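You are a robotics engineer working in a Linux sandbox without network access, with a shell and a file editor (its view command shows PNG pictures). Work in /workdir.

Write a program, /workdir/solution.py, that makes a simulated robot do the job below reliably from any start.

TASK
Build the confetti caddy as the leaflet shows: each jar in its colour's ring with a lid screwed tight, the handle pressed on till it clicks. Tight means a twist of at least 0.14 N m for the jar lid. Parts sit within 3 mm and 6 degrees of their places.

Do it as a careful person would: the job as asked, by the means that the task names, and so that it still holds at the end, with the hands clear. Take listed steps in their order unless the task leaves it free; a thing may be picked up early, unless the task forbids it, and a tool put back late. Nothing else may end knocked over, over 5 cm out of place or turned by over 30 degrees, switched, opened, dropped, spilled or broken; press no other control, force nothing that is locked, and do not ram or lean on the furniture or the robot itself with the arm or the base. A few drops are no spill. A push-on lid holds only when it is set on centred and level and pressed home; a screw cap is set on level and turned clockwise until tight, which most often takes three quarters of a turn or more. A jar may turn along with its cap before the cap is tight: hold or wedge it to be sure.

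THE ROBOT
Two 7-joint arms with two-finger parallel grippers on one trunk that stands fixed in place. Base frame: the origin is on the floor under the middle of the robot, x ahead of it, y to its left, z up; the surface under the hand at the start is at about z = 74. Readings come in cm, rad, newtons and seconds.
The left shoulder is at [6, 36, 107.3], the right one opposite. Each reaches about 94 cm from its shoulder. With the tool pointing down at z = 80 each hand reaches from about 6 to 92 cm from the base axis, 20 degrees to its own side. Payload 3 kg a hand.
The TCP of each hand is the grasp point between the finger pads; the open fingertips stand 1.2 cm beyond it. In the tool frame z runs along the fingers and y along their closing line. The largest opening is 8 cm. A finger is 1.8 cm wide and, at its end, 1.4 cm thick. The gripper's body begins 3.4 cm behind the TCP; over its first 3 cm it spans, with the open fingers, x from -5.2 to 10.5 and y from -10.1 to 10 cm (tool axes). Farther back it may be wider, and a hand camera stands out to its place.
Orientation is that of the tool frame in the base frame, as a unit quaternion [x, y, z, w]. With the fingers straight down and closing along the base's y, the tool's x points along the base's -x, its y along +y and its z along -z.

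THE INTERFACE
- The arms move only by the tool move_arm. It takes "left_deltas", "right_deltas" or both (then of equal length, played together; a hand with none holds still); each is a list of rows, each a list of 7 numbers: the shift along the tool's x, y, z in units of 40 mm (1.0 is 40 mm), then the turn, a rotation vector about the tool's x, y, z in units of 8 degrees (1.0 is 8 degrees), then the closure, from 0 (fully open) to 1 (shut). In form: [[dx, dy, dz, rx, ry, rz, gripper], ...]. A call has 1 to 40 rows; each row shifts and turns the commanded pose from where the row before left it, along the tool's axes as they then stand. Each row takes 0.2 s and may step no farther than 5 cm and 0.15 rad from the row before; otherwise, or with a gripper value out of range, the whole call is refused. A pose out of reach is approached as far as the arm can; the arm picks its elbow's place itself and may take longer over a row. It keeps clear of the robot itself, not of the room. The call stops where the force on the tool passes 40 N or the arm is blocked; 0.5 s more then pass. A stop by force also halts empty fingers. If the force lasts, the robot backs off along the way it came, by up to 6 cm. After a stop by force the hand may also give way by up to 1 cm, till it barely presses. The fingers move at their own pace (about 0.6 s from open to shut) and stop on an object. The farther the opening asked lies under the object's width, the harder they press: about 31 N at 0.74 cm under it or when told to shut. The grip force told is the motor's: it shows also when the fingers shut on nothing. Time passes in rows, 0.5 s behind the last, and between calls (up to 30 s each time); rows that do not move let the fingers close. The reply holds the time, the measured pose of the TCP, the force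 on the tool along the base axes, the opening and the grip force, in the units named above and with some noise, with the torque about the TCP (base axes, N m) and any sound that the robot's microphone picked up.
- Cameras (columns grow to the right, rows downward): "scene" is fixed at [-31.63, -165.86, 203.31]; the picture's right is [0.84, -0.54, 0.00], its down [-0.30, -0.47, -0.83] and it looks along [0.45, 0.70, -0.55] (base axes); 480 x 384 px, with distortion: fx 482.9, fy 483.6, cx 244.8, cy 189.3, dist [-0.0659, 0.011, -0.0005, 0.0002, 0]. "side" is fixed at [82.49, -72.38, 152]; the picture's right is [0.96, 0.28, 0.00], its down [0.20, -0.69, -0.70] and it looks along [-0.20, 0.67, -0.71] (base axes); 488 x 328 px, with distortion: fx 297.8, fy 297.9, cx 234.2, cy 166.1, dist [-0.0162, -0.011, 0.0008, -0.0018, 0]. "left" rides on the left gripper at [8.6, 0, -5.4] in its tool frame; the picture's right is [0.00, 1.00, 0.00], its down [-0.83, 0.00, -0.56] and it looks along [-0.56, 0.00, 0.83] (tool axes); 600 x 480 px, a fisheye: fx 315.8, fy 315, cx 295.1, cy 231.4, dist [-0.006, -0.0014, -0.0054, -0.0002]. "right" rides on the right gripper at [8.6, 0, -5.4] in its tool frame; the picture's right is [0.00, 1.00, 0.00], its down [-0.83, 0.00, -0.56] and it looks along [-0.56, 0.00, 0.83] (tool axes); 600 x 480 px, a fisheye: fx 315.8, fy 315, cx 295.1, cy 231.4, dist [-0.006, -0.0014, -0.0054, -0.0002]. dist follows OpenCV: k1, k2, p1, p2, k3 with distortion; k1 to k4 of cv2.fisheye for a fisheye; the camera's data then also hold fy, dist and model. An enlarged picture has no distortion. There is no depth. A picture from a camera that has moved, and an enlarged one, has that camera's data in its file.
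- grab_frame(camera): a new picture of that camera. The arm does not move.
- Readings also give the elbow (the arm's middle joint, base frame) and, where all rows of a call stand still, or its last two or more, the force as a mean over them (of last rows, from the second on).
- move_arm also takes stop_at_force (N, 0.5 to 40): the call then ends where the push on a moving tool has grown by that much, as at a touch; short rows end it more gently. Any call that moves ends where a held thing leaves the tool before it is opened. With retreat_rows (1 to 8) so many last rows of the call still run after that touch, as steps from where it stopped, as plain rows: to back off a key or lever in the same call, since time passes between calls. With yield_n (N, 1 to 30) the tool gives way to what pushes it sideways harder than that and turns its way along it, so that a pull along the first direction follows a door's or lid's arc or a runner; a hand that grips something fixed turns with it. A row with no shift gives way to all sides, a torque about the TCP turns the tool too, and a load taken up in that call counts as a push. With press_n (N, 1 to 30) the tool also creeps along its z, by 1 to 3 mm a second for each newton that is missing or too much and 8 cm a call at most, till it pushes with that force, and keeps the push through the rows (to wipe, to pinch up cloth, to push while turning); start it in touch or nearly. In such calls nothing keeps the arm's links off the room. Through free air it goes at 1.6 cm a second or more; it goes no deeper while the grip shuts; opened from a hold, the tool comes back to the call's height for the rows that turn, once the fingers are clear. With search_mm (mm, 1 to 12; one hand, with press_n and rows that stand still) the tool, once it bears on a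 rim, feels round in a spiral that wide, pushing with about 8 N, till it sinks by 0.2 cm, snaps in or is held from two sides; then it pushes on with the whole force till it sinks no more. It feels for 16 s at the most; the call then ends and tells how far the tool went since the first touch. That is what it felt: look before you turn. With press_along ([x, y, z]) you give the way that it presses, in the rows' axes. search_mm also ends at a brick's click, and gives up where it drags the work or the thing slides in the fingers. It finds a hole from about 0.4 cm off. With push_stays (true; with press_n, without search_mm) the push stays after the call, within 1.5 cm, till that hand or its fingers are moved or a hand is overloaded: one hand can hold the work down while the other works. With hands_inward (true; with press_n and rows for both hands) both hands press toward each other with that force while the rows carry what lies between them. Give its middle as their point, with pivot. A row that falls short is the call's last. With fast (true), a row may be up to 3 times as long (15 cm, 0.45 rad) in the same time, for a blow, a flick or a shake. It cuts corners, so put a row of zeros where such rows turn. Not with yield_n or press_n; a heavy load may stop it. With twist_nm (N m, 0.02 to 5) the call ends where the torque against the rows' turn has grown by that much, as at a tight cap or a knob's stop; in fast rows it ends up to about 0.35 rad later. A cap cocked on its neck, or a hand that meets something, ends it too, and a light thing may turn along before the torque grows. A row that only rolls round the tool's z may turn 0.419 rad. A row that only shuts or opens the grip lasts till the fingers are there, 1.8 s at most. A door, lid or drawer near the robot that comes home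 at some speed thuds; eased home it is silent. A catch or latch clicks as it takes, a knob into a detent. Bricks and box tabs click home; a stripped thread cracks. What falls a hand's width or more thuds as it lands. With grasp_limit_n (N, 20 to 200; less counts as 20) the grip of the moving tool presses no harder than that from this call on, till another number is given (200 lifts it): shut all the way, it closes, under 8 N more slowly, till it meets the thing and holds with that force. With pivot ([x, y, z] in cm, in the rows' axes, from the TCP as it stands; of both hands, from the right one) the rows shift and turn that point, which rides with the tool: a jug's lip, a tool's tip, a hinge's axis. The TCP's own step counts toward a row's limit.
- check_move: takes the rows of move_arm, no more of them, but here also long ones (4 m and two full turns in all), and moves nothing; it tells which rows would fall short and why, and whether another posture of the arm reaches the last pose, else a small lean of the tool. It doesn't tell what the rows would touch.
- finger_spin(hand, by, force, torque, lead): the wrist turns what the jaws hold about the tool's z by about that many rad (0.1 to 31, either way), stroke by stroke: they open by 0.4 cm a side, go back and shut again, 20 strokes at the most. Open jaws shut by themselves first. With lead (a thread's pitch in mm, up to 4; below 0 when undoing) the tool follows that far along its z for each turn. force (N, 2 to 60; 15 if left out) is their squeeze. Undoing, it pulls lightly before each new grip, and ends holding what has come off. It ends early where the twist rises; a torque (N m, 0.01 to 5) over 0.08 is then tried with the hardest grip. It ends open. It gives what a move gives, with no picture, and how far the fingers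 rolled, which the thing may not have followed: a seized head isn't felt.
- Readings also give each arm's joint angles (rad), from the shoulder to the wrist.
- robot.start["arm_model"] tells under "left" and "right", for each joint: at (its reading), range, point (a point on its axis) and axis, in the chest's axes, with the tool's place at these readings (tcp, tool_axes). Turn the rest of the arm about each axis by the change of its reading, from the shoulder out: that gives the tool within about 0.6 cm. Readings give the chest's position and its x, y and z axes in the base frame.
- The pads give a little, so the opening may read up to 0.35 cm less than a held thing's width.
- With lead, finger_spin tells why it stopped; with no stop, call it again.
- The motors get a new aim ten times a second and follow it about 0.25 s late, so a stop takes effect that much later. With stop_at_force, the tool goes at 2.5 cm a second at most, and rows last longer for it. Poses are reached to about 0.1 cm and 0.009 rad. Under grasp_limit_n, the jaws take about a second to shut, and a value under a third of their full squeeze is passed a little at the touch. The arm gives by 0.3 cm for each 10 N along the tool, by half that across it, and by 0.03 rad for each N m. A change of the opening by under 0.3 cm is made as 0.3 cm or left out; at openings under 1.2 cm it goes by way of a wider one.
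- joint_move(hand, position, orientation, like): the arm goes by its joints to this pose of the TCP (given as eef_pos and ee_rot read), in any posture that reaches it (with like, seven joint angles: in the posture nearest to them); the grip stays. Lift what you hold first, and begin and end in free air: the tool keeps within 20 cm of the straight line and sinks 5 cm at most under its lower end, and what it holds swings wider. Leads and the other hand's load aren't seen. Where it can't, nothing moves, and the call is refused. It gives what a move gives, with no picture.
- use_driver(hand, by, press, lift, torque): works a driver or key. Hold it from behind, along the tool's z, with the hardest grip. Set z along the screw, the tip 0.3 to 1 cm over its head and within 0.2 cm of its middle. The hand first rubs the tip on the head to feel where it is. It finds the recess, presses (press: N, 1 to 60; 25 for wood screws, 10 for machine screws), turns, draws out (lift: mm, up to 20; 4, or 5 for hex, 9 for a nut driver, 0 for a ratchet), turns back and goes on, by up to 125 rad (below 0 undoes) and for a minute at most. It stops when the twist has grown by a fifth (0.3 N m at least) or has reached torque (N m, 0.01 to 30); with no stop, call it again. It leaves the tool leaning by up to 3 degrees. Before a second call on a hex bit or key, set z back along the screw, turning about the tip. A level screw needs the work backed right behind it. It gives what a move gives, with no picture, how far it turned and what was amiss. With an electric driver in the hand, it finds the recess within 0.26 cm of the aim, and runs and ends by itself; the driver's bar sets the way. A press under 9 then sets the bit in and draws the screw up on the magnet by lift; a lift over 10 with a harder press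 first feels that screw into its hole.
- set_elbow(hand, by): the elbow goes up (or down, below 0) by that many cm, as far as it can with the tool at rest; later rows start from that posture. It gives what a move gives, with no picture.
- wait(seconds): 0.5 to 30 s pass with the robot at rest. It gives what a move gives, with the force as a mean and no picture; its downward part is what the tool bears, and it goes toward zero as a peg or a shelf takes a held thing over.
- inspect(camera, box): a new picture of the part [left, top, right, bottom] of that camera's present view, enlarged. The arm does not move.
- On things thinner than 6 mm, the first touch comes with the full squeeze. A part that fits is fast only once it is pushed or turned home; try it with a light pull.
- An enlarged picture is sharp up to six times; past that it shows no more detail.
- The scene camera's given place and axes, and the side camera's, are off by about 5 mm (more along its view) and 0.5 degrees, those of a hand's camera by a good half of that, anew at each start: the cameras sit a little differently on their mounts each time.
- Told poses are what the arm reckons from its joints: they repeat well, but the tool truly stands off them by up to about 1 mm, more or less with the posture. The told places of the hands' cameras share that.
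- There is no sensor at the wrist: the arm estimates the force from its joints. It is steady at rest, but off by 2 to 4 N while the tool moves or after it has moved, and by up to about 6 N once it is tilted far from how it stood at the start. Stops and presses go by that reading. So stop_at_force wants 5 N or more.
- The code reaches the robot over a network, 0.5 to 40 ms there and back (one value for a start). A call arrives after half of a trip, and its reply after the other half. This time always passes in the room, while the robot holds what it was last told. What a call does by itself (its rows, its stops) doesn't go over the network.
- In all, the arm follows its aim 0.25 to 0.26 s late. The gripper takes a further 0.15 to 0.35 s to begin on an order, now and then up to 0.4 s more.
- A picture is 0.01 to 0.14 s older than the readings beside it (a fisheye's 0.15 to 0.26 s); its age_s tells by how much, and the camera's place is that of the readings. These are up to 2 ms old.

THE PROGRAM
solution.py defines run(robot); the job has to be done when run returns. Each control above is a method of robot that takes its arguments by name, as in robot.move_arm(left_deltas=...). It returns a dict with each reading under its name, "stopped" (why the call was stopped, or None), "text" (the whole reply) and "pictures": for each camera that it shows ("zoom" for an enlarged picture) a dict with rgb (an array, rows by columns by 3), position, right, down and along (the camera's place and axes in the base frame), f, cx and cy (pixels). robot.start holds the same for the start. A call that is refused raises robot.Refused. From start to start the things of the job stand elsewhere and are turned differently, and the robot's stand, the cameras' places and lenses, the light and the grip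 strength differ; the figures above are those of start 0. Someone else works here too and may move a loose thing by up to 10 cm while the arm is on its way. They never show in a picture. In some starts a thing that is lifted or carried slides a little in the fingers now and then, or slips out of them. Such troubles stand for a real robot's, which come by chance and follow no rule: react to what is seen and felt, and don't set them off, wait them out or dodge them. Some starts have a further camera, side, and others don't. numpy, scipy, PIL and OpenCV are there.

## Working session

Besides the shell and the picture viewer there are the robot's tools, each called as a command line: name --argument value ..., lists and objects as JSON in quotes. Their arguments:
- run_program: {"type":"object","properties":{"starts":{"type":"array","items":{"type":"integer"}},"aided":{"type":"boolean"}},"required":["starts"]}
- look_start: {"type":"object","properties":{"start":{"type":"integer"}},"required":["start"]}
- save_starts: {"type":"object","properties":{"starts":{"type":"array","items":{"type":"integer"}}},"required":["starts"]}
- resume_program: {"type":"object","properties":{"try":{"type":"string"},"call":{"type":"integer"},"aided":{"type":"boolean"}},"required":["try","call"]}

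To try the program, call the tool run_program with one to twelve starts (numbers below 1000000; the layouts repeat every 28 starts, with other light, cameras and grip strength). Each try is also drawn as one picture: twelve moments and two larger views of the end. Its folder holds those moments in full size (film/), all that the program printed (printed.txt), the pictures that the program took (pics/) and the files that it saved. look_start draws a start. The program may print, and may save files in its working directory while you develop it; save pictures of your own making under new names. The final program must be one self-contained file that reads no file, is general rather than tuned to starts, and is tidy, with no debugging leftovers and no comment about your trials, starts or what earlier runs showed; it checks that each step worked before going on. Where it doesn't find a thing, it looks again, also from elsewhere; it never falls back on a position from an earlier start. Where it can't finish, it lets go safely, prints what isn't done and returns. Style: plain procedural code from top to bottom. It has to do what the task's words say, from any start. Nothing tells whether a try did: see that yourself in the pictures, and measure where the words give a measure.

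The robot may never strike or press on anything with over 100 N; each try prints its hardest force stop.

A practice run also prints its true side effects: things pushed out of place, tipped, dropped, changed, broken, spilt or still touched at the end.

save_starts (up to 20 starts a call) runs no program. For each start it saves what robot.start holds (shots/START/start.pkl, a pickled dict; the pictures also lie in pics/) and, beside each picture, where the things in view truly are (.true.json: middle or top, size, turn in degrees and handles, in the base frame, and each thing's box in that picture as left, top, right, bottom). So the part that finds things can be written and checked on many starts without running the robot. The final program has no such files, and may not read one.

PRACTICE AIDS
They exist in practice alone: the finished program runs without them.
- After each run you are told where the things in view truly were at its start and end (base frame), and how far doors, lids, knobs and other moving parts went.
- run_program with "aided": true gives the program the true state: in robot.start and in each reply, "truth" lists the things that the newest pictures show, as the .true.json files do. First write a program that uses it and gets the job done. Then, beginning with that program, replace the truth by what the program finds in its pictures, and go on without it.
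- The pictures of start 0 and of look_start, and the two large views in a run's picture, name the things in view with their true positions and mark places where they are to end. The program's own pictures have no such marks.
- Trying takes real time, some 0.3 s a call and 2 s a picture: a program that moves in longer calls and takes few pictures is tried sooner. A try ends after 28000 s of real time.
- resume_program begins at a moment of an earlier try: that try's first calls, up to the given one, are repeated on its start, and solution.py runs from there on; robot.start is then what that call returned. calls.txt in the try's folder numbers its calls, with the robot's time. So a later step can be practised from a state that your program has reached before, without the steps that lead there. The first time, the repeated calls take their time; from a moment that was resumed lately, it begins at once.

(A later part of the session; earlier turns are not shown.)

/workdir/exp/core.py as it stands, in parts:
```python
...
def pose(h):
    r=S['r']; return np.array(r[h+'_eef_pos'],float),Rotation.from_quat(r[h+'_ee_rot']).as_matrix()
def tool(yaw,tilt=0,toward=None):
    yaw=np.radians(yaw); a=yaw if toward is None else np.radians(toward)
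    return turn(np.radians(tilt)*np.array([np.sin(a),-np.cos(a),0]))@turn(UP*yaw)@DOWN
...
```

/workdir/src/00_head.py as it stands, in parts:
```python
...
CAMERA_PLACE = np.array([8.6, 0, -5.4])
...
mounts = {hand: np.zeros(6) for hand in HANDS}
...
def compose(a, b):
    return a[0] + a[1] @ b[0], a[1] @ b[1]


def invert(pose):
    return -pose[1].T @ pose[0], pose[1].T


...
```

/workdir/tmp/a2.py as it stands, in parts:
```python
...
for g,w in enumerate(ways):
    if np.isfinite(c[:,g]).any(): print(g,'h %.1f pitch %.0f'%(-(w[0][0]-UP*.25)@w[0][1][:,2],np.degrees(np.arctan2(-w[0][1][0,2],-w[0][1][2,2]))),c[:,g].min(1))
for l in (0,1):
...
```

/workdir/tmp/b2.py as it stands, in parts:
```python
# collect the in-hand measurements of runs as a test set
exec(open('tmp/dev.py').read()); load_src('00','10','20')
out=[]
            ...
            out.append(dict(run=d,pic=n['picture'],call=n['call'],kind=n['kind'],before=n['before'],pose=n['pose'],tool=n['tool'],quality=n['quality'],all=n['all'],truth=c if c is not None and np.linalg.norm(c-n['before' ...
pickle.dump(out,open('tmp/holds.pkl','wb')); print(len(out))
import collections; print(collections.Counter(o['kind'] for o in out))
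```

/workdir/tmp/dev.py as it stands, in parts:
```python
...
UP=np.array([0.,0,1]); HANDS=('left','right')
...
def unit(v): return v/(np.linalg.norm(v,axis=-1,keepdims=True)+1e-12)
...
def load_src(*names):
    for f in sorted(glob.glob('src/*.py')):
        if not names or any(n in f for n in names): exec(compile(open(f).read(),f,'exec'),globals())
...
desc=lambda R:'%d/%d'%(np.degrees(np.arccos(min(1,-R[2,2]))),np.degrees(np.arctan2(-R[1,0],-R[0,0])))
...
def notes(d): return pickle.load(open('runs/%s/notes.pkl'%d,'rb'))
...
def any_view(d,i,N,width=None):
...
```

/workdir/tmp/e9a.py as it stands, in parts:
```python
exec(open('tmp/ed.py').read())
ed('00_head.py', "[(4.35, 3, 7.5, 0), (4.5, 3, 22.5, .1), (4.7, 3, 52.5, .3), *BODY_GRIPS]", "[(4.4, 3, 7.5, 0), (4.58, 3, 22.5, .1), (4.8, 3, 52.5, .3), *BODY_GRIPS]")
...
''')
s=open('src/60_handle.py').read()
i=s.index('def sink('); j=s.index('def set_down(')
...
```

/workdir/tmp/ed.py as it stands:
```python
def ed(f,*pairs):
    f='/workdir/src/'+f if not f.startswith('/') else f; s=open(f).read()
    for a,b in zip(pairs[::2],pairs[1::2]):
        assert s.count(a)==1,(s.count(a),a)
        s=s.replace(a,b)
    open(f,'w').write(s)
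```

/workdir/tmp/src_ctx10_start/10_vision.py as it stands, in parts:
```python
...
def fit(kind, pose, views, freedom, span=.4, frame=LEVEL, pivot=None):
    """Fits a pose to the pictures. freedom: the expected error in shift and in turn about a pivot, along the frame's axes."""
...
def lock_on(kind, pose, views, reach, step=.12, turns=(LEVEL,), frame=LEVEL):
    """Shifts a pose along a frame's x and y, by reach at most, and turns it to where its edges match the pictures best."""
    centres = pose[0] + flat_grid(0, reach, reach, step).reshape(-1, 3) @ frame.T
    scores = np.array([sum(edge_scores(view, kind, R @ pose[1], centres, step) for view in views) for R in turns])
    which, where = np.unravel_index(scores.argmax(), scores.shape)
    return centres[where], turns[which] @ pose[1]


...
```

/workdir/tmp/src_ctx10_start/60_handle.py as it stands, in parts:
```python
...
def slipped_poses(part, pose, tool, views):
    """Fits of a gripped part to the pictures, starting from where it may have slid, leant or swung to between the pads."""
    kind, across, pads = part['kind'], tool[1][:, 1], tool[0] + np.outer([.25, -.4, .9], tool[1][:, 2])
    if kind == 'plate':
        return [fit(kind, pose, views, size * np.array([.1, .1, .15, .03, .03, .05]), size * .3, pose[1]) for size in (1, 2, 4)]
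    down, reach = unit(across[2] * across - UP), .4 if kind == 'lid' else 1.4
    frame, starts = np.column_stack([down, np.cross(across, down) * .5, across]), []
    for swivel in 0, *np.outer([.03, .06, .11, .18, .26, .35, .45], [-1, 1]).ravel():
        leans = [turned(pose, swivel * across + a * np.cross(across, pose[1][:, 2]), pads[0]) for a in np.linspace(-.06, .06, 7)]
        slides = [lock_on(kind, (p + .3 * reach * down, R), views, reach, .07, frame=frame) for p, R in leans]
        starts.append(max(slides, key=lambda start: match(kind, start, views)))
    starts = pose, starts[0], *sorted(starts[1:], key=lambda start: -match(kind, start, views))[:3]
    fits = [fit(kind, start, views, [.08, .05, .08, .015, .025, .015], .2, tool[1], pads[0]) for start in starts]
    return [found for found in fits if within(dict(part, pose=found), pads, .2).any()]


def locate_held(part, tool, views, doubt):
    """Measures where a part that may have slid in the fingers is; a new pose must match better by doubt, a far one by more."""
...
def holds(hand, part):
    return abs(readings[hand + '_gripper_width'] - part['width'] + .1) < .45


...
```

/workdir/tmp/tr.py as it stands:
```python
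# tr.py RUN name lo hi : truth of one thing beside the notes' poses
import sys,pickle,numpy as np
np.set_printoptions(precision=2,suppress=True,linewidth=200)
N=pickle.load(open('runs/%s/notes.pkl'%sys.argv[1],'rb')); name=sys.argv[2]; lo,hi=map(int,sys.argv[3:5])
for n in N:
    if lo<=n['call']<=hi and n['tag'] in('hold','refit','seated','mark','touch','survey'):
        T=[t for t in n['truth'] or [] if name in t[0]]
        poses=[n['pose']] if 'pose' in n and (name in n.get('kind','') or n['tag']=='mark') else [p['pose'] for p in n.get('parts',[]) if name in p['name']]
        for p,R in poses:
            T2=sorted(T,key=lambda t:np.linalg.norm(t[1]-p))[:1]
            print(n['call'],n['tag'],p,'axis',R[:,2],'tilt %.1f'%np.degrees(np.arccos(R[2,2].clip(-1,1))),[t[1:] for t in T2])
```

```bash
cd /workdir && python - <<'E'
exec(open('tmp/ed.py').read())
ed('60_handle.py','''    down, reach = unit(across[2] * across - UP), .4 if kind == 'lid' else 1.4
''','''    sight = unit(pose[0] - views[0]['eye'])
    if kind != 'lid' and abs(sight @ pose[1][:, 2]) > .93:
        # Seen end-on, a swivel cannot be told from a shift, so only small shifts across the line of sight are measured.
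        start = lock_on(kind, pose, views, .25, .05, frame=np.column_stack([np.cross(across, sight), across, sight]))
        return [fit(kind, start, views, [.03, .03, .03, .01, .01, .01], .1)]
    down, reach = unit(across[2] * across - UP), .4 if kind == 'lid' else 1.4
''')
E
cat > tmp/b8.py <<'E'
exec(open('tmp/dev.py').read()); load_src('00','10','20','30','40','50','60')
H=pickle.load(open('tmp/holds.pkl','rb')); ND=None
for o in H:
    g=compose(invert(o['tool']),o['before']); ang=np.degrees(np.arccos(abs(unit(CAMERA_PLACE-g[0])@g[1][:,2])))
    if ang<22 and o['kind']!='lid' and (o['truth'] is None or np.linalg.norm(o['before'][0]-o['truth'])<.45):
        if ND!=o['run']: ND=o['run']; NN=notes(ND); mounts.update([n for n in NN if n['tag']=='survey'][0]['mounts'])
        v=any_view(o['run'],o['pic'],NN); part=dict(kind=o['kind'],name='x',grasp=compose(invert(o['tool']),o['before'])); got={}
        note=lambda tag,**k: got.update(k)
        try: locate_held(part,o['tool'],[v],.06)
        except Trouble: pass
        t=o['truth'] if o['truth'] is not None else o['before'][0]
        print(o['run'][2:].replace('start',''),o['pic'],o['kind'],'v%.0f'%ang,'err %.2f old %.2f new %.2f'%tuple(np.linalg.norm(p[0]-t) for p in (o['before'],o['pose'],got['pose'])),np.round(got['all'],2),o['left'] and round(o['left'],2))
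E
python tmp/b8.py
```

```text
0_0 69 pillar v7 err 0.06 old 0.05 new 0.06 [0.43 0.6 ] None
0_0 70 pillar v6 err 0.08 old 0.11 new 0.12 [0.28 0.68] -0.08
0_4 69 handle v18 err 0.00 old 0.10 new 0.00 [0.56 0.62] None
0_4 70 handle v17 err 0.00 old 0.00 new 0.00 [0.74 0.79] None
0_4 75 pillar v7 err 0.11 old 0.13 new 0.11 [0.54 0.6 ] None
0_4 76 pillar v6 err 0.13 old 0.21 new 0.23 [0.61 0.75] -0.04
0_6 239 handle v8 err 0.00 old 0.05 new 0.14 [0.59 0.96] None
0_6 240 handle v7 err 0.00 old 0.13 new 0.22 [0.18 1.  ] None
0_8 255 handle v3 err 0.00 old 0.06 new 0.11 [0.6  0.88] None
0_8 256 handle v2 err 0.00 old 0.00 new 0.00 [1.   0.92] None
1_10 144 jar v20 err 0.18 old 0.20 new 0.18 [0.78 0.8  0.88 0.88 0.94 0.86] None
1_10 145 jar v20 err 0.27 old 0.27 new 0.27 [0.79 0.77 0.84 0.87 0.88 0.82] None
1_11 53 pillar v13 err 0.25 old 0.28 new 0.33 [0.5  0.66] None
1_11 54 pillar v13 err 0.34 old 0.34 new 0.34 [0.54 0.63] None
1_11 59 pillar v8 err 0.29 old 0.30 new 0.33 [0.44 0.67] None
1_11 60 pillar v7 err 0.42 old 0.42 new 0.42 [0.57 0.65] 0.03
1_2 65 pillar v7 err 0.10 old 0.13 new 0.18 [0.37 0.55] None
1_2 66 pillar v7 err 0.11 old 0.10 new 0.11 [0.43 0.67] -0.03
1_9 32 handle v20 err 0.00 old 2.13 new 0.00 [0.17 0.31] None
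1_9 33 handle v18 err 0.00 old 0.06 new 0.11 [0.41 0.62] None
2_12 107 pillar v7 err 0.20 old 0.21 new 0.23 [0.56 0.85] None
2_12 108 pillar v7 err 0.21 old 0.22 new 0.25 [0.23 0.69] 1.1
2_13 233 handle v8 err 0.00 old 0.03 new 0.00 [0.87 0.88] None
2_13 234 handle v8 err 0.00 old 0.00 new 0.00 [0.94 1.02] None
2_15 32 handle v20 err 0.00 old 0.08 new 0.00 [0.61 0.65 0.59 0.75 0.76 0.6 ] None
2_15 33 handle v20 err 0.00 old 0.05 new 1.61 [0.57 0.65 0.71 0.85 0.91 0.7 ] None
2_9 32 handle v20 err 0.00 old 0.06 new 0.00 [0.67 0.74] None
2_9 33 handle v20 err 0.00 old 0.00 new 0.00 [0.78 0.77] None
3_1 205 closed jar v20 err 0.36 old 0.31 new 0.36 [0.45 0.54] None
3_1 206 closed jar v19 err 0.32 old 0.33 new 0.34 [0.44 0.73] None
3_1 210 closed jar v20 err 0.12 old 0.15 new 0.16 [0.48 0.72] None
3_1 211 closed jar v19 err 0.19 old 0.19 new 0.19 [0.65 0.69] 0.05
3_1 231 handle v2 err 0.00 old 0.07 new 0.00 [0.9  0.97] None
3_1 232 handle v2 err 0.00 old 0.42 new 0.26 [0.58 0.96] None
3_12 53 pillar v20 err 0.31 old 0.30 new 0.31 [0.45 0.54] None
3_12 54 pillar v21 err 0.39 old 0.39 new 0.39 [0.77 0.79] None
3_12 59 pillar v14 err 0.12 old 0.14 new 0.12 [0.49 0.54] None
3_12 60 pillar v14 err 0.09 old 0.18 new 0.24 [0.27 0.63] 0.79
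3_15 32 handle v20 err 0.00 old 1.19 new 1.19 [0.45 0.6  0.5  0.83 0.52 0.74] None
3_15 33 handle v1 err 0.00 old 0.00 new 0.00 [0.7 0.7] None
3_20 246 handle v7 err 0.00 old 0.00 new 0.00 [0.93 0.89] None
3_20 247 handle v7 err 0.00 old 0.00 new 0.00 [0.99 0.95] None
3_22 89 pillar v7 err 0.18 old 0.18 new 0.18 [0.63 0.61] None
3_22 90 pillar v7 err 0.15 old 0.13 new 0.13 [0.56 0.72] 0.76
3_24 71 pillar v7 err 0.29 old 0.31 new 0.30 [0.49 0.58] None
3_24 72 pillar v2 err 0.39 old 0.39 new 0.39 [0.72 0.71] 0.97
3_24 120 jar v21 err 0.36 old 1.66 new 0.36 [0.44 0.48] None
3_24 251 handle v7 err 0.00 old 0.20 new 0.00 [0.88 0.84] None
3_24 252 handle v7 err 0.00 old 0.00 new 0.00 [0.98 0.99] None
3_3 96 pillar v14 err 0.11 old 0.70 new 0.20 [0.27 0.49] None
3_3 139 pillar v14 err 0.09 old 0.33 new 0.09 [0.3  0.37] None
3_3 140 pillar v5 err 0.36 old 0.52 new 0.44 [0.43 0.65] 0.8
4_17 47 handle v21 err 0.00 old 0.15 new 0.15 [0.3  0.67 0.4  0.38 0.4  0.45] None
4_19 451 handle v9 err 0.00 old 0.05 new 0.00 [0.75 0.82] None
4_19 452 handle v9 err 0.00 old 0.00 new 0.00 [0.91 0.97] None
4_25 59 pillar v14 err 0.12 old 0.66 new 0.12 [0.47 0.52] None
4_25 90 pillar v14 err 0.09 old 0.08 new 0.09 [0.63 0.66] None
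4_25 91 pillar v14 err 0.07 old 0.80 new 0.12 [0.39 0.48] 1.91
4_25 109 pillar v14 err 0.13 old 0.12 new 0.12 [0.52 0.62] None
4_25 110 pillar v14 err 0.05 old 0.65 new 0.12 [0.37 0.52] 0.4
4_26 68 pillar v14 err 0.03 old 0.41 new 0.20 [0.39 0.74] None
4_26 69 pillar v3 err 0.40 old 1.39 new 0.40 [0.56 0.6 ] -0.51
4_26 109 pillar v7 err 0.18 old 0.49 new 0.22 [0.17 0.78] None
4_26 128 pillar v7 err 0.12 old 0.07 new 0.09 [0.53 0.78] None
4_26 129 pillar v8 err 0.22 old 0.18 new 0.22 [0.28 0.62] 0.82
4_26 163 pillar v0 err 0.18 old 0.27 new 0.23 [0.51 0.98] None
4_26 164 pillar v2 err 0.31 old 0.23 new 0.46 [0.26 0.5 ] 1.05
4_26 282 closed jar v14 err 0.04 old 0.17 new 0.26 [0.49 0.73] None
4_26 283 closed jar v15 err 0.15 old 0.23 new 0.23 [0.64 0.91] None
4_27 73 pillar v14 err 0.10 old 0.14 new 0.17 [0.31 0.61] None
4_27 74 pillar v15 err 0.31 old 0.34 new 0.21 [0.3 0.5] 0.66
```

```bash
cd /workdir && python - <<'E'
exec(open('tmp/ed.py').read())
ed('60_handle.py',"sight = unit(pose[0] - views[0]['eye'])","sight = unit(pose[0] - tool[0] - tool[1] @ CAMERA_PLACE)")
exec(open('tmp/dev.py').read()); load_src('00','10','20','30','40')
H=pickle.load(open('tmp/holds.pkl','rb'))
for o in H:
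    g=compose(invert(o['tool']),o['before']); ang=np.degrees(np.arccos(abs(unit(CAMERA_PLACE-g[0])@g[1][:,2])))
    if ang<16 and o['kind']=='pillar' and np.linalg.norm(o['before'][0]-o['truth'])<.45:
        N=notes(o['run']); mk=[n for n in N if n['tag']=='mark' and n['call']==o['call']+1]
        se=[round(n['left'],2) for n in N if n['tag'] in('search','touch') and o['call']<n['call']<o['call']+20] if mk else ''
        print(o['run'][2:].replace('start',''),o['pic'],desc(o['tool'][1]),'grasp',g[0].round(2),'pitch %.0f'%np.degrees(np.arccos(abs(g[1][2,2]))),'true-prior tool',((o['truth']-o['before'][0])@o['tool'][1]).round(2),'fit',((o['pose'][0]-o['before'][0])@o['tool'][1]).round(2),o['tilt'],[('%.2f'%m['quality'],(m['pose'][0]-m['before'][0])[:2].round(2).tolist()) for m in mk],se)
E
```

```text
0_0 69 30/-100 grasp [ 0.04 -0.    1.01] pitch 60 true-prior tool [ 0.03 -0.04 -0.03] fit [ 0.   -0.04  0.01] [90] [] 
0_0 70 59/-165 grasp [ 0.04 -0.04  1.03] pitch 59 true-prior tool [-0.04 -0.07 -0.01] fit [ 0.04 -0.03  0.06] [179] [('0.00', [-0.24, -0.24])] [np.float64(-0.08)]
0_4 75 4/178 grasp [-0.04  0.    1.  ] pitch 60 true-prior tool [-0.04  0.02 -0.1 ] fit [-0.   -0.04  0.  ] [64] [] 
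0_4 76 59/89 grasp [-0.04 -0.04  1.  ] pitch 60 true-prior tool [-0.01  0.03 -0.13] fit [ 0.03 -0.06  0.06] [1] [('0.00', [-0.24, -0.24])] [np.float64(-0.04)]
1_11 53 14/-6 grasp [-0.23  0.    0.98] pitch 68 true-prior tool [-0.01 -0.02 -0.25] fit [0.01 0.06 0.01] [63] [] 
1_11 54 22/0 grasp [-0.22  0.06  0.99] pitch 68 true-prior tool [ 0.07 -0.11 -0.31] fit [0. 0. 0.] [89] [] 
1_11 59 30/0 grasp [0.09 0.   1.09] pitch 60 true-prior tool [ 0.05  0.01 -0.28] fit [0.01 0.05 0.01] [90] [] 
1_11 60 60/-163 grasp [0.1  0.05 1.1 ] pitch 60 true-prior tool [-0.13 -0.07 -0.39] fit [0. 0. 0.] [0] [('0.00', [-0.24, -0.24])] [np.float64(0.03)]
1_2 65 30/0 grasp [-0.03  0.    1.02] pitch 60 true-prior tool [-0.01  0.01  0.1 ] fit [-0.01 -0.07 -0.01] [90] [] 
1_2 66 60/89 grasp [-0.04 -0.07  1.  ] pitch 60 true-prior tool [0.01 0.1  0.03] fit [0.04 0.01 0.04] [179] [('0.14', [0.24, 0.18])] [np.float64(-0.03)]
2_12 107 30/0 grasp [-0.    0.    1.02] pitch 60 true-prior tool [-0.19  0.03  0.06] fit [0.01 0.08 0.03] [90] [] 
2_12 108 59/135 grasp [0.01 0.08 1.05] pitch 60 true-prior tool [-0.1  -0.17  0.06] fit [-0.06 -0.01 -0.08] [179] [('0.00', [-0.24, -0.24])] [np.float64(1.1), np.float64(0.18)]
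3_12 59 23/0 grasp [-0.08  0.    1.02] pitch 67 true-prior tool [-0.1  -0.02  0.05] fit [-0.    0.06 -0.  ] [90] [] 
3_12 60 67/136 grasp [-0.09  0.06  1.02] pitch 67 true-prior tool [-0.05 -0.04  0.06] fit [-0.08 -0.04 -0.11] [179] [('0.07', [-0.12, 0.24])] [np.float64(0.79), np.float64(0.06)]
3_22 89 30/0 grasp [-0.01  0.    1.09] pitch 60 true-prior tool [-0.03  0.03  0.18] fit [0. 0. 0.] [90] [] 
3_22 90 59/89 grasp [-0.01  0.    1.09] pitch 60 true-prior tool [-0.05  0.06  0.13] fit [0.04 0.01 0.05] [179] [('0.10', [-0.12, 0.18])] [np.float64(0.76), np.float64(-0.04)]
3_24 71 30/0 grasp [0.   0.   1.04] pitch 60 true-prior tool [-0.23  0.08  0.15] fit [ 0.07 -0.02  0.2 ] [90] [] 
3_24 72 53/106 grasp [ 0.07 -0.02  1.23] pitch 54 true-prior tool [-0.28 -0.09 -0.26] fit [0. 0. 0.] [174] [('0.00', [-0.24, -0.24])] [np.float64(0.97), np.float64(0.01)]
3_3 96 22/108 grasp [-0.08  0.    1.01] pitch 68 true-prior tool [-0.1  -0.04 -0.01] fit [-0.3  -0.02  0.66] [90] [] 
3_3 139 28/143 grasp [-0.18 -0.    1.  ] pitch 68 true-prior tool [ 0.07 -0.02 -0.04] fit [-0.03 -0.02  0.28] [90] [] 
3_3 140 56/-148 grasp [-0.21 -0.02  1.28] pitch 57 true-prior tool [ 0.1   0.01 -0.35] fit [-0.1  -0.02  0.13] [175] [('0.00', [-0.24, -0.24])] [np.float64(0.8), np.float64(-0.08)]
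4_25 59 22/0 grasp [-0.12  0.    0.94] pitch 68 true-prior tool [ 0.1   0.01 -0.06] fit [ 0.3   0.01 -0.7 ] [90] [] 
4_25 90 22/0 grasp [-0.11  0.    1.05] pitch 68 true-prior tool [-0.07 -0.05 -0.03] fit [-0.01 -0.02  0.  ] [90] [] 
4_25 91 67/150 grasp [-0.11 -0.02  1.05] pitch 68 true-prior tool [-0.03  0.06 -0.  ] fit [-0.16 -0.   -0.79] [0] [('0.00', [-0.24, -0.24])] [np.float64(1.91), np.float64(1.59), np.float64(1.6), np.float64(1.55), np.float64(1.52)]
4_25 109 22/-19 grasp [-0.12 -0.    1.03] pitch 67 true-prior tool [-0.08 -0.06  0.08] fit [ 0.   -0.01  0.02] [90] [] 
4_25 110 67/149 grasp [-0.12 -0.01  1.05] pitch 67 true-prior tool [ 0.    0.03 -0.03] fit [-0.29  0.    0.55] [0] [('0.26', [-0.04, -0.0])] [np.float64(0.4), np.float64(0.4), np.float64(0.39), np.float64(0.35), np.float64(0.34)]
4_26 68 22/176 grasp [-0.09  0.    0.96] pitch 68 true-prior tool [ 0.02 -0.02 -0.01] fit [0.14 0.01 0.39] [90] [] 
4_26 69 52/-146 grasp [0.05 0.01 1.35] pitch 53 true-prior tool [-0.09  0.01 -0.39] fit [-0.97 -0.01  0.69] [15] [('0.00', [-0.24, -0.24])] [np.float64(-0.51), np.float64(0.33)]
4_26 109 30/0 grasp [-0.03  0.    1.05] pitch 60 true-prior tool [ 0.02 -0.15  0.09] fit [-0.31 -0.02  0.42] [90] [] 
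4_26 128 30/-161 grasp [ 0.1  -0.    1.09] pitch 60 true-prior tool [0.01 0.05 0.11] fit [0.03 0.07 0.05] [90] [] 
4_26 129 60/91 grasp [0.13 0.07 1.14] pitch 60 true-prior tool [-0.02 -0.14  0.17] fit [ 0.06 -0.    0.09] [0] [('-0.03', [-0.06, 0.24])] [np.float64(0.82), np.float64(0.03)]
4_26 163 37/70 grasp [0.08 0.   1.05] pitch 52 true-prior tool [ 0.15 -0.09  0.03] fit [-0.09 -0.   -0.07] [90] [] 
4_26 164 54/-108 grasp [-0.01 -0.    0.98] pitch 54 true-prior tool [ 0.18  0.24 -0.08] fit [ 0.11  0.02 -0.14] [177] [('0.00', [-0.24, -0.24])] [np.float64(1.05), np.float64(0.51), np.float64(0.03)]
4_27 73 22/74 grasp [-0.08 -0.    1.06] pitch 68 true-prior tool [-0.1   0.02  0.03] fit [0.03 0.06 0.06] [90] [] 
4_27 74 67/-164 grasp [-0.05  0.06  1.12] pitch 68 true-prior tool [-0.29 -0.01 -0.11] fit [-0.47 -0.01  0.18] [180] [('0.54', [-0.24, -0.24])] [np.float64(0.66), np.float64(-0.24)]
```

```bash
cd /workdir && python tmp/tr.py 034_start25 pillar 331 430 | grep -v "78.0"; python tmp/notes.py 034_start25 356 430 way,move,refit,trouble,neighbour | grep -v "'right'" | head -24| cut -c1-220; python - <<'E'
exec(open('tmp/dev.py').read()); load_src('00','10','20')
N=notes('034_start25')
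print([(n['call'],n['picture']) for n in N if n['tag'] in('refit',) and 358<n['call']<430 and n['kind']=='pillar'])
E
```

```text
357 survey [48.74 39.77 76.62] axis [-0.86 -0.04  0.51] tilt 59.6 [([60.4, 10.2, 77.4], -133.0, 90)]
362 refit [49.23 39.72 76.62] axis [-0.87 -0.13  0.48] tilt 61.1 [([60.4, 10.2, 77.4], -133.0, 90)]
364 refit [49.2  39.73 76.63] axis [-0.87 -0.15  0.47] tilt 62.0 [([60.4, 10.2, 77.4], -133.0, 90)]
393 refit [68.53 -9.36 78.11] axis [-0. -0.  1.] tilt 0.0 [([68.4, -9.3, 78.1], 40.0, 0)]
393 refit [ 59.58 -10.2   78.12] axis [-0.  0.  1.] tilt 0.0 [([59.5, -10.2, 78.1], 75.0, 0)]
393 refit [68.55 10.27 78.11] axis [-0. -0.  1.] tilt 0.0 [([68.5, 10.3, 78.1], -88.0, 0)]
393 survey [68.56 -9.35 78.11] axis [0. 0. 1.] tilt 0.0 [([68.4, -9.3, 78.1], 40.0, 0)]
393 survey [ 59.56 -10.25  78.11] axis [0. 0. 1.] tilt 0.0 [([59.5, -10.2, 78.1], 75.0, 0)]
393 survey [68.55 10.25 78.11] axis [0. 0. 1.] tilt 0.0 [([68.5, 10.3, 78.1], -88.0, 0)]
393 survey [48.73 39.74 76.77] axis [-0.86 -0.02  0.51] tilt 59.2 [([60.4, 10.2, 77.4], -133.0, 90)]
424 refit [ 59.6  -10.19  78.1 ] axis [-0.  0.  1.] tilt 0.0 [([59.5, -10.2, 78.1], 75.0, 0)]
424 survey [48.72 39.75 76.68] axis [-0.85 -0.    0.52] tilt 58.4 [([60.4, 10.2, 77.4], -133.0, 90)]
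429 refit [49.14 39.69 76.68] axis [-0.86 -0.08  0.51] tilt 59.6 [([60.4, 10.2, 77.4], -133.0, 90)]
357 682s refit pillar d[-0.01  0.    0.  ] 0.0° q0.60 seen1.00 pic124 err[ 0.16 -0.05 -0.05]
357 682s refit pillar d[0.02 0.05 0.02] 0.0° q0.55 seen1.00 pic124 err[ 0.08 -0.01 -0.03]
357 682s refit pillar d[-0.    0.04  0.  ] 0.0° q0.56 seen1.00 pic124 err[ 0.05 -0.01 -0.05]
357 682s way pillar left cost 25.3 38/91>2/0 to None arc 3 h0.2
359 717s move {'left': [0.0, 0.01, 0.0]} {} 
360 723s move {'left': [0.07, 0.02, -0.02]} {} 
361 723s neighbour scoop q0.87
361 723s neighbour pen q0.63
362 723s refit pillar d[ 0.49 -0.05  0.01] 5.0° q0.57 seen0.40 pic126
363 724s move {'left': [0.01, 0.01, 0.06]} {} 
364 724s refit pillar d[-0.02  0.01  0.  ] 1.4° q0.44 seen0.29 pic127
364 724s trouble text=the pillar is not where it was
365 726s move {'left': [0.0, -0.01, 0.01]} {} 
366 727s move {'left': [-0.04, -0.06, -0.03]} {} 
369 734s move {'left': [0.02, 0.0, 0.01]} {} 
370 735s move {'left': [0.0, 0.0, 0.0]} {} 
393 751s refit pillar d[-0.03 -0.01  0.  ] 0.0° q0.61 seen1.00 pic139 err[ 0.13 -0.06  0.01]
393 751s refit pillar d[0.02 0.05 0.01] 0.0° q0.53 seen1.00 pic139 err[ 0.08 -0.    0.02]
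393 751s refit pillar d[-0.01  0.01  0.  ] 0.0° q0.49 seen1.00 pic139 err[ 0.05 -0.03  0.01]
393 751s way pillar left cost 24.2 36/-72>0/-89 to None arc 3 h0.2
395 786s move {'left': [0.0, 0.0, 0.01]} {} 
396 791s move {'left': [0.02, 0.0, 1.63]} {} stopped in row 24 (left hand): the force on the tool passed its limit at 58 N (the reading
396 791s trouble text=the left arm did not get to its aim: stopped in row 24 (left hand): the force on the tool passed its limit at 58 N (the reading
397 792s move {'left': [0.01, -0.03, -0.02]} {} 
[(362, 126), (364, 127), (393, 139), (393, 139), (393, 139), (424, 151), (424, 151), (424, 151), (429, 153)]
```

```bash
cd /workdir && cat tmp/drops.py; python tmp/drops.py 034 | cut -c1-230
```

```text
import sys,glob,pickle,numpy as np,re
np.set_printoptions(precision=1,suppress=True,linewidth=200)
for f in sorted(glob.glob('runs/%s_start*/notes.pkl'%sys.argv[1])):
    if len(sys.argv)>2 and f[5:-10].split('start')[1] not in sys.argv[2:]: continue
    N=pickle.load(open(f,'rb')); print(f[5:-10]); prev=None
    for i,n in enumerate(N):
        if n['tag']=='survey': base=n['scene']['base'][0]*[1,1,0]
        if n['tag']=='drop' or n['tag']=='move' and 'left the tool' in (n['stopped'] or ''):
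            s=[m for m in N[i:] if m['tag']=='survey'][:1]; p0=[m for m in N[:i] if m['tag']=='survey'][-1]['parts']
            new=[(q['name'],(q['pose'][0]-base).round(1).tolist(),int(np.degrees(np.arccos(np.clip(q['pose'][1][2,2],-1,1))))) for q in (s[0]['parts'] if s else []) if not q['seat'] and min(np.linalg.norm(q['pose'][0]-o['pose'][0]) for o in p0)>.6]
            print('  c%d'%n['call'],n.get('kind','REAL'),n.get('name'),n['at']-base if 'at' in n else '','->',new,'known',len(s[0]['parts'])+sum(p['kind']=='closed jar' for p in s[0]['parts']) if s else '')
        if n['tag']=='trouble' and 'left the tool' not in n['text']: print('       c%d'%n['call'],n['text'][:70])
        if n['tag']=='gave up': print('       GAVE UP',n['name'])
034_start17
       c54 the handle is not where it was
  c94 handle handle [-15.5  12.   78.7] -> [('handle', [-15.7, 12.1, 76.2], 85)] known 20
  c298 jar white jar [  8.8 -31.3  87.1] -> [] known 20
  c412 closed jar pink jar [-2.1  6.6 97.1] -> [('lid', [13.9, -37.8, 75.4], 27), ('pink jar', [0.6, 7.7, 82.0], 89)] known 21
  c512 REAL None  -> [] known 20
       c512 the pink jar did not come along
  c617 REAL None  -> [('lid', [16.2, -26.5, 74.8], 19), ('blue jar', [11.1, 9.3, 78.2], 55)] known 20
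       c617 the blue jar did not come along
       c690 the fingers missed the blue jar
       c723 the blue jar is not where it was
       GAVE UP blue jar
  c817 lid lid [ -7.8 -29.4  88.6] -> [('lid', [-7.2, -29.6, 75.5], 0)] known 20
  c1011 scoop scoop [-5.3 17.9 87.8] -> [('scoop', [-5.8, 18.6, 80.0], 0)] known 20
  c1070 pen pen [-17.9  38.2  88.3] -> [('lid', [13.6, -36.9, 75.6], 24)] known 19
034_start18
  c199 jar blue jar [-23.5 -18.1  89.2] -> [('lid', [-15.5, -0.2, 75.5], 0)] known 19
       c343 no part for the blue jar is in sight and in reach
       c405 no part for the blue jar is in sight and in reach
       c467 no part for the blue jar is in sight and in reach
       GAVE UP blue jar
  c548 lid lid [ 3.4  6.2 88.7] -> [('lid', [-1.2, 11.6, 80.8], 0)] known 19
  c702 REAL None  -> [('lid', [-5.5, -14.7, 75.5], 0)] known 19
  c777 lid lid [ -1.1 -10.6  88.7] -> [('lid', [-1.4, -11.4, 81.0], 0)] known 19
       c887 the lid did not go home
       GAVE UP green lid
       c992 the lid did not go home
       c1092 the lid did not go home
       c1192 the lid did not go home
       c1288 the lid did not go home
       GAVE UP white lid
  c1385 closed jar gold jar [-3.2  0.1 93.6] -> [('lid', [16.3, -41.1, 74.6], 26)] known 19
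  c1566 REAL None  -> [('lid', [16.1, -39.9, 74.8], 23)] known 19
       c1566 the scoop did not come along
  c1658 pen pen [-15.3  38.1  83.4] -> [('lid', [16.1, -26.4, 74.9], 23)] known 19
       c1659 the pen did not come along
  c1751 REAL None  -> [('lid', [16.9, -25.8, 74.8], 20), ('handle', [-8.8, 14.1, 76.2], 85)] known 19
       c1751 the handle did not come along
  c1848 handle handle [-11.5  14.1  82.2] -> [('lid', [16.8, -48.9, 74.9], 24), ('handle', [-16.2, 13.6, 76.2], 85)] known 19
  c1931 REAL None  -> [('lid', [-5.1, -12.2, 81.7], 100), ('handle', [-14.0, 14.6, 76.2], 85)] known 19
       c1931 the handle did not come along
       GAVE UP handle
       c1994 end
034_start19
  c159 jar pink jar [ -7.8 -40.   87.2] -> [('pink jar', [2.7, -38.9, 76.7], 89)] known 20
  c396 lid lid [ -8.1 -24.2  88.6] -> [('lid', [-9.4, -25.7, 75.5], 0)] known 20
  c451 closed jar blue jar [-10.   -3.3  97. ] -> [('blue jar', [-9.5, 4.9, 76.7], 89), ('lid', [16.2, -40.6, 74.7], 26)] known 20
  c489 handle handle [-14.8   9.7  81.4] -> [] known 20
       c490 the handle did not come along
       c536 no part for the blue jar is in sight and in reach
       c563 no part for the blue jar is in sight and in reach
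       GAVE UP blue jar
  c664 closed jar white jar [-11.7  -2.1  97. ] -> [('white jar', [-12.6, -9.8, 76.7], 90)] known 20
  c836 closed jar silver jar [-3.7 -6.5 97. ] -> [('lid', [16.0, -29.2, 74.8], 26)] known 20
  c920 scoop scoop [-7.3 20.7 87.9] -> [('scoop', [-7.8, 21.5, 80.0], 0)] known 20
  c986 pen pen [-15.1  38.   85.6] -> [('scoop', [-0.0, 10.8, 80.9], 6), ('lid', [16.4, -26.4, 74.7], 23)] known 20
       c987 the pen did not come along
       c1071 the scoop did not go home
       c1147 no part for the scoop is in sight and in reach
       GAVE UP scoop
034_start21
  c120 pillar pillar [-9.7 21.7 83.2] -> [('pillar', [-10.7, 24.5, 77.2], 0)] known 20
  c203 jar pink jar [ -7.7 -37.6  87.1] -> [('pink jar', [-7.8, -40.2, 79.2], 0)] known 20
  c261 jar blue jar [ 10.8 -15.1  83.1] -> [] known 20
       c262 the blue jar did not come along
  c449 lid lid [ -5.7 -30.6  78.5] -> [] known 20
       c450 the lid did not come along
  c549 closed jar green jar [ 2.9 -6.1 97. ] -> [('green jar', [14.6, -13.8, 76.0], 88)] known 20
       c576 no part for the green jar is in sight and in reach
       c602 no part for the green jar is in sight and in reach
       GAVE UP green jar
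  c639 lid lid [ -6.  -37.1  78.9] -> [] known 20
       c640 the lid did not come along
  c853 pen pen [-17.6  19.4  88.2] -> [('pen', [-9.4, 17.7, 75.4], 90)] known 20
       c880 no part for the pen is in sight and in reach
       c906 no part for the pen is in sight and in reach
       GAVE UP pen
  c947 handle handle [-20.    8.5  82. ] -> [('handle', [-24.2, 8.4, 75.6], 82)] known 20
034_start23
       c112 the left arm did not get to its aim: it fell short
       c118 the left arm did not get to its aim: it fell short
       c166 the left arm did not get to its aim: it fell short
       c172 the left arm did not get to its aim: it fell short
       c178 the left arm did not get to its aim: it fell short
       c184 the left arm did not get to its aim: it fell short
034_start25
       c154 the pillar did not go home
       c260 the pillar did not go home
       c330 the pillar did not stay where it was put
       c364 the pillar is not where it was
       c396 the left arm did not get to its aim: stopped in row 24 (left hand): th
       c429 the pillar is not where it was
034_start26
  c102 pillar pillar [ 2.3 15.3 83.2] -> [('handle', [-15.5, -4.4, 76.3], 86), ('pillar', [5.7, 17.4, 77.5], 90)] known 20
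       c168 the pillar did not go home
       c210 a pillar beside the pillar has moved
       c279 the pillar did not stay where it was put
       c333 the pillar is not where it was
       c364 the pillar is not where it was
       c418 the pillar did not stay where it was put
  c581 jar silver jar [ -0.  -15.   87.3] -> [('silver jar', [1.2, -18.4, 79.3], 0)] known 20
  c641 lid lid [-1.7 -0.9 88.9] -> [('lid', [15.8, -38.5, 74.8], 26)] known 20
  c690 closed jar pink jar [-0.4  4.5 97. ] -> [('pink jar', [-0.8, 22.7, 76.7], 89)] known 20
  c870 lid lid [ -0.4 -16.5  88.7] -> [('lid', [-0.6, -17.4, 75.5], 0), ('lid', [16.4, -26.6, 74.7], 22)] known 20
  c970 lid lid [-13.9 -32.4  88.9] -> [] known 20
  c1068 closed jar gold jar [-3.7  0.  87.1] -> [('gold jar', [-15.5, -0.9, 76.7], 90), ('lid', [-8.7, -8.7, 75.9], 12), ('handle', [-15.4, -7.0, 76.3], 86)] known 20
       c1069 the gold jar did not come along
       c1190 the lid is not where it was
  c1248 lid lid [-14.1 -18.2  88.7] -> [('lid', [-15.1, -19.4, 75.5], 0)] known 20
       c1310 the silver jar does not sit in the fingers as it should
       GAVE UP silver lid
  c1394 handle handle [-15.3  -7.1  84. ] -> [] known 20
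034_start27
       c129 the pillar is not where it was
  c454 closed jar green jar [-11.6  -6.8  97. ] -> [('green jar', [-11.3, -6.7, 79.2], 0)] known 20
  c562 lid lid [-19.5 -21.8  88.6] -> [('lid', [-19.7, -22.1, 75.4], 2)] known 20
  c705 REAL None  -> [('lid', [-10.9, -24.8, 75.5], 0)] known 20
  c798 scoop scoop [-11.7  26.4  87.9] -> [('scoop', [-6.0, 30.2, 76.0], 91)] known 20
  c876 pen pen [-20.9  30.5  88.3] -> [] known 19
       c939 no part for the pen is in sight and in reach
       c1001 no part for the pen is in sight and in reach
       GAVE UP pen
  c1103 handle handle [-15.6  -4.1  90. ] -> [('handle', [-13.7, 0.5, 76.2], 85)] known 19
```

```bash
cd /workdir && cat tmp/slips.py | head -30; python tmp/slips.py 030 031 032 033 034 | cut -c1-200 | tail -40
```

```text
import sys,glob,pickle,numpy as np,re
np.set_printoptions(precision=1,suppress=True,linewidth=200)
for pre in sys.argv[1:]:
  for f in sorted(glob.glob('runs/%s_start*/notes.pkl'%pre)):
    N=pickle.load(open(f,'rb')); lifts=0; out=[]
    for i,n in enumerate(N):
        if n['tag']=='way': w=n
        if n['tag']=='move' and n['options'].get('stop_at_force')==20: lifts+=1; t0=n['time']; p0=list(n['tools'].values())[0][0]
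        if n['tag']=='move' and 'left the tool' in (n['stopped'] or ''):
            p=list(n['tools'].values())[0][0]; s=[m for m in N[i:] if m['tag']=='survey'][:1]
            out.append('\n   c%d lift %d %s t%.0f (+%.0f s) from %s at %s %s %s'%(n['call'],lifts,w['name'],n['time'],n['time']-t0,p0,p,re.findall('heard.*',n['text']),[(q['name'],q['pose'][0].round(1).tolist(),round(q['pose'][1][2,2],2)) for q in s[0]['parts'] if q['name']==w['name'] and not q['seat']] if s else ''))
    print(f[5:-10],'lifts',lifts,*out)
   c724 lift 28 handle t1516 (+0 s) from [ 45.9 -21.5  79.2] at [ 45.9 -21.5  79.2] [] [('handle', [43.7, -19.5, 76.1], np.float64(0.07))]
032_start12 lifts 14
032_start13 lifts 27
032_start14 lifts 27
032_start15 lifts 28 
   c396 lift 17 lid t720 (+2 s) from [ 62.4 -35.2  82.3] at [ 63.3 -31.9  89.6] ['heard: thud'] [('lid', [53.5, -31.8, 75.6], np.float64(1.0)), ('lid', [63.2, -33.1, 75.6], np.float64(1.0)), ('lid', [
032_start16 lifts 30 
   c555 lift 23 lid t1108 (+6 s) from [ 57.8 -51.5  82.1] at [ 59.7 -27.2  89.3] ['heard: thud'] [('lid', [59.4, -28.9, 75.4], np.float64(1.0))]
032_start9 lifts 31 
   c138 lift 5 pillar t226 (+2 s) from [66.  38.9 84.7] at [67.2 28.7 84.6] [] [('pillar', [66.9, 31.6, 77.5], np.float64(1.0))] 
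   c715 lift 28 handle t1446 (+4 s) from [55.6 -0.1 82.6] at [58.4 -7.8 84.2] [] [('handle', [64.9, -9.3, 76.1], np.float64(0.07))]
033_start1 lifts 30
033_start12 lifts 26
033_start15 lifts 29 
   c719 lift 28 handle t1440 (+3 s) from [ 57.9 -18.7  87.8] at [63.4 -6.2 95.4] ['heard: thud'] [('handle', [61.6, -10.3, 78.8], np.float64(1.0))]
033_start20 lifts 30
033_start22 lifts 28
033_start24 lifts 29
033_start3 lifts 20 
   c61 lift 1 pillar t109 (+5 s) from [46.7 26.7 84.2] at [51.6 11.1 84.2] [] [('pillar', [59.4, 38.7, 77.1], np.float64(1.0)), ('pillar', [52.3, 40.0, 77.1], np.float64(1.0)), ('pillar', [55.9, 38.4,
   c98 lift 2 pillar t183 (+0 s) from [59.2 38.7 84.3] at [59.2 38.7 84.3] [] [('pillar', [59.4, 38.7, 77.2], np.float64(1.0)), ('pillar', [52.2, 40.0, 77.1], np.float64(1.0)), ('pillar', [55.9, 38.4,
   c565 lift 18 lid t1163 (+4 s) from [ 71.  -13.7  82.3] at [69.8 -6.1 89.4] ['heard: thud'] [('lid', [48.6, -18.8, 75.4], np.float64(1.0)), ('lid', [49.2, -25.1, 75.4], np.float64(1.0)), ('lid', [57
   c623 lift 20 lid t1269 (+20 s) from [67.2 10.7 92. ] at [ 51.8   1.3 102.2] ['heard: thud'] [('lid', [48.7, -18.8, 75.5], np.float64(1.0)), ('lid', [49.2, -25.1, 75.4], np.float64(1.0)), ('lid', [5
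033_start5 lifts 30 
   c530 lift 21 lid t1028 (+0 s) from [75.6 11.7 90.1] at [75.6 11.7 90.1] [] [('lid', [63.8, -31.9, 75.4], np.float64(1.0)), ('lid', [69.6, -31.2, 75.5], np.float64(1.0))]
034_start17 lifts 36 
   c512 lift 17 pink jar t927 (+0 s) from [77.6  6.7 90.9] at [77.6  6.7 90.9] [] [] 
   c617 lift 20 lid t1147 (+0 s) from [77.4 -0.2 91.5] at [77.4 -0.2 91.5] [] [('lid', [58.7, -28.8, 75.5], np.float64(1.0)), ('lid', [65.3, -37.6, 75.5], np.float64(1.0)), ('lid', [58.6, -37.0, 75.5]
034_start18 lifts 35 
   c702 lift 17 lid t1122 (+4 s) from [ 59.8 -23.9  82.4] at [ 63.7 -18.3  89.4] ['heard: thud'] [('lid', [55.2, -36.9, 75.5], np.float64(1.0)), ('lid', [61.8, -34.3, 75.5], np.float64(1.0)), ('lid', 
   c1566 lift 30 scoop t2890 (+0 s) from [53.6 32.5 87.3] at [53.6 32.5 87.3] [] [('scoop', [53.6, 32.5, 80.0], np.float64(1.0))] 
   c1751 lift 33 handle t3201 (+0 s) from [56.9 13.6 79.6] at [56.9 13.6 79.6] [] [('handle', [60.0, 14.5, 76.2], np.float64(0.08))] 
   c1931 lift 35 handle t3475 (+0 s) from [52.4 14.  82.6] at [52.4 14.  82.6] [] [('handle', [54.9, 15.0, 76.2], np.float64(0.08))]
034_start19 lifts 36
034_start21 lifts 30
034_start23 lifts 4
034_start25 lifts 9
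034_start26 lifts 44
034_start27 lifts 36 
   c705 lift 26 lid t1407 (+5 s) from [ 58.2 -31.8  82.3] at [ 63.5 -18.3  89.3] ['heard: thud'] [('lid', [62.9, -19.5, 75.5], np.float64(1.0))]
```

```bash
cd /workdir && cat tmp/t20.py; cat tmp/a10.py | head -30; git -C /workdir status 2>/dev/null | head -3; grep -n "def plan_shove" -A32 tmp/src_ctx9_start/40_plan.py; grep -n "def shove" -A25 tmp/src_ctx9_start/*.py | cut -d- -f3-
```

```text
exec(open('tmp/dev.py').read()); load_src('00','10','20','30','40','50','60','70')
n,views=replay_survey(sys.argv[1])
old=list(parts); parts.clear(); t=time.time()
find_fixtures(views); find_plate(views)
for kind, colours, count in STOCK:
    find_parts(kind, colours, count, views)
name_jars(views)
print(time.time()-t,[(p['name'],p['pose'][0].round(1).tolist()) for p in parts])
t=time.time(); r=next_step(); print(r[0],r[2]['cost'],time.time()-t)
import resource; print('peak MB',resource.getrusage(resource.RUSAGE_SELF).ru_maxrss//1024, 'fields MB',sum(f.nbytes for v in views for f in v['fields'].values())/1e6, [k for k in views[0]['fields'] if isinstance(k,float)])
exec(open('tmp/dev.py').read()); load_src('00','10','20','30','40','50','60','70')
for d,k,name in [('031_start1',1,'blue jar'),('031_start10',1,'blue jar'),('032_start12',3,'pillar'),('031_start3',2,'pillar'),('031_start5',1,'pillar')]:
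    n,views=replay_survey(d,k); part=sorted([p for p in parts if p['name']==name and not p['seat']],key=lambda p:abs(p['pose'][1][2,2]))[0]
    if d<'032': near=best_views(views,scene['stand'][0],6); scene['stand']=fit('stand',lock_on('stand',scene['stand'],near,1,.15,turn(np.arange(-8,9)[:,None]*.03*UP)),near,[.2,.2,0,0,0,.03])
    part['pose']=on_ground(part['kind'],part['pose']); print(d,part['pose'][0],part['pose'][1][:,2]); t=time.time()
    w=plan(part,[seat_for('pillar 4' if name=='pillar' else name)]); print('  ',way_text(w),'%.1f s'%(time.time()-t)); t=time.time()
    s=plan_shove(part); print('   shove',s and (s[0],s[1][0],s[2][0],desc(s[1][1])),'%.1f s'%(time.time()-t))
    if not s and not w:
        for o in sorted(others(part),key=lambda o:np.linalg.norm((o['pose'][0]-part['pose'][0])[:2]))[:3]:
            t=time.time(); w=plan(o,[r for l in (False,True) for r in rests_for(o,l) if np.linalg.norm(r['pose'][0]-part['pose'][0])>16]); print('   aside',o['name'],way_text(w),'%.1f s'%(time.time()-t)); parts[:]=others(o)
            s=plan_shove(part); print('      then',way_text(plan(part,[seat_for('pillar 4')])),s and (s[0],s[1][0],s[2][0],desc(s[1][1])))
254:def plan_shove(part):
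255-    """A straight push of the shut fingertips that gets a part to where it can be gripped: (hand, start, end), or None."""
256-    kind, (p, R) = part['kind'], part['pose']
257-    blocks, body, ways = obstacles(part), p + surface(kind) @ R.T, grasps(kind)
258-    floor, (points, needs), pushes = body[:, 2].min(), hand_points(0), []
259-    for way in map(heading, AROUND):
260-        gaps = [distances(body + length * way, blocks[blocks[:, 6] > floor + .3]).min() for length in range(14)]
261-        for length in 2, 5, 9, 13:
262-            if min(gaps[:length + 1]) > min(gaps[0], 0) - .15 and ground(p + length * way) > floor - .5:
263-                pushes.append((grasp_costs(part, (p + length * way, R), ways, blocks).min() + length - min(gaps[length], 2), length, way))
264-    Rs = np.array([pointing(yaw, tilt, bearing) for tilt in (0, .45, .9) for bearing in AROUND[::3 if tilt else 24] for yaw in AROUND[::2]])
265-    for cost, length, way in sorted(pushes, key=lambda push: push[0]):
266-        rear = body[body @ way < (body @ way).min() + .3].mean(0)
267-        for aside, hand in itertools.product((0, -.6, .6), HANDS) if cost < 30 else ():
268-            tips = rear + aside * np.cross(UP, way) - 2 * way
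269-            starts = tips - 1.15 * Rs[:, :, 2]
270-            starts[:, 2] = floor + .3 - (points @ Rs[:, 2].T).min(0)
271-            beyond, awkward = np.max([shortfalls(hand, starts + along * way, Rs, blocks) for along in (0, length + 1)], 0)
272-            for i in sorted(np.flatnonzero(beyond < 0), key=lambda i: awkward[i]):
273-                placed = starts[i] + points @ Rs[i].T
274-                if not within(part, placed, .25).any() and all((distances(placed + along * way, blocks) > needs).all()
275-                                                               for along in range(length + 2)):
276-                    return hand, (starts[i], Rs[i]), (starts[i] + (length + 1) * way, Rs[i])
277-    return None
```

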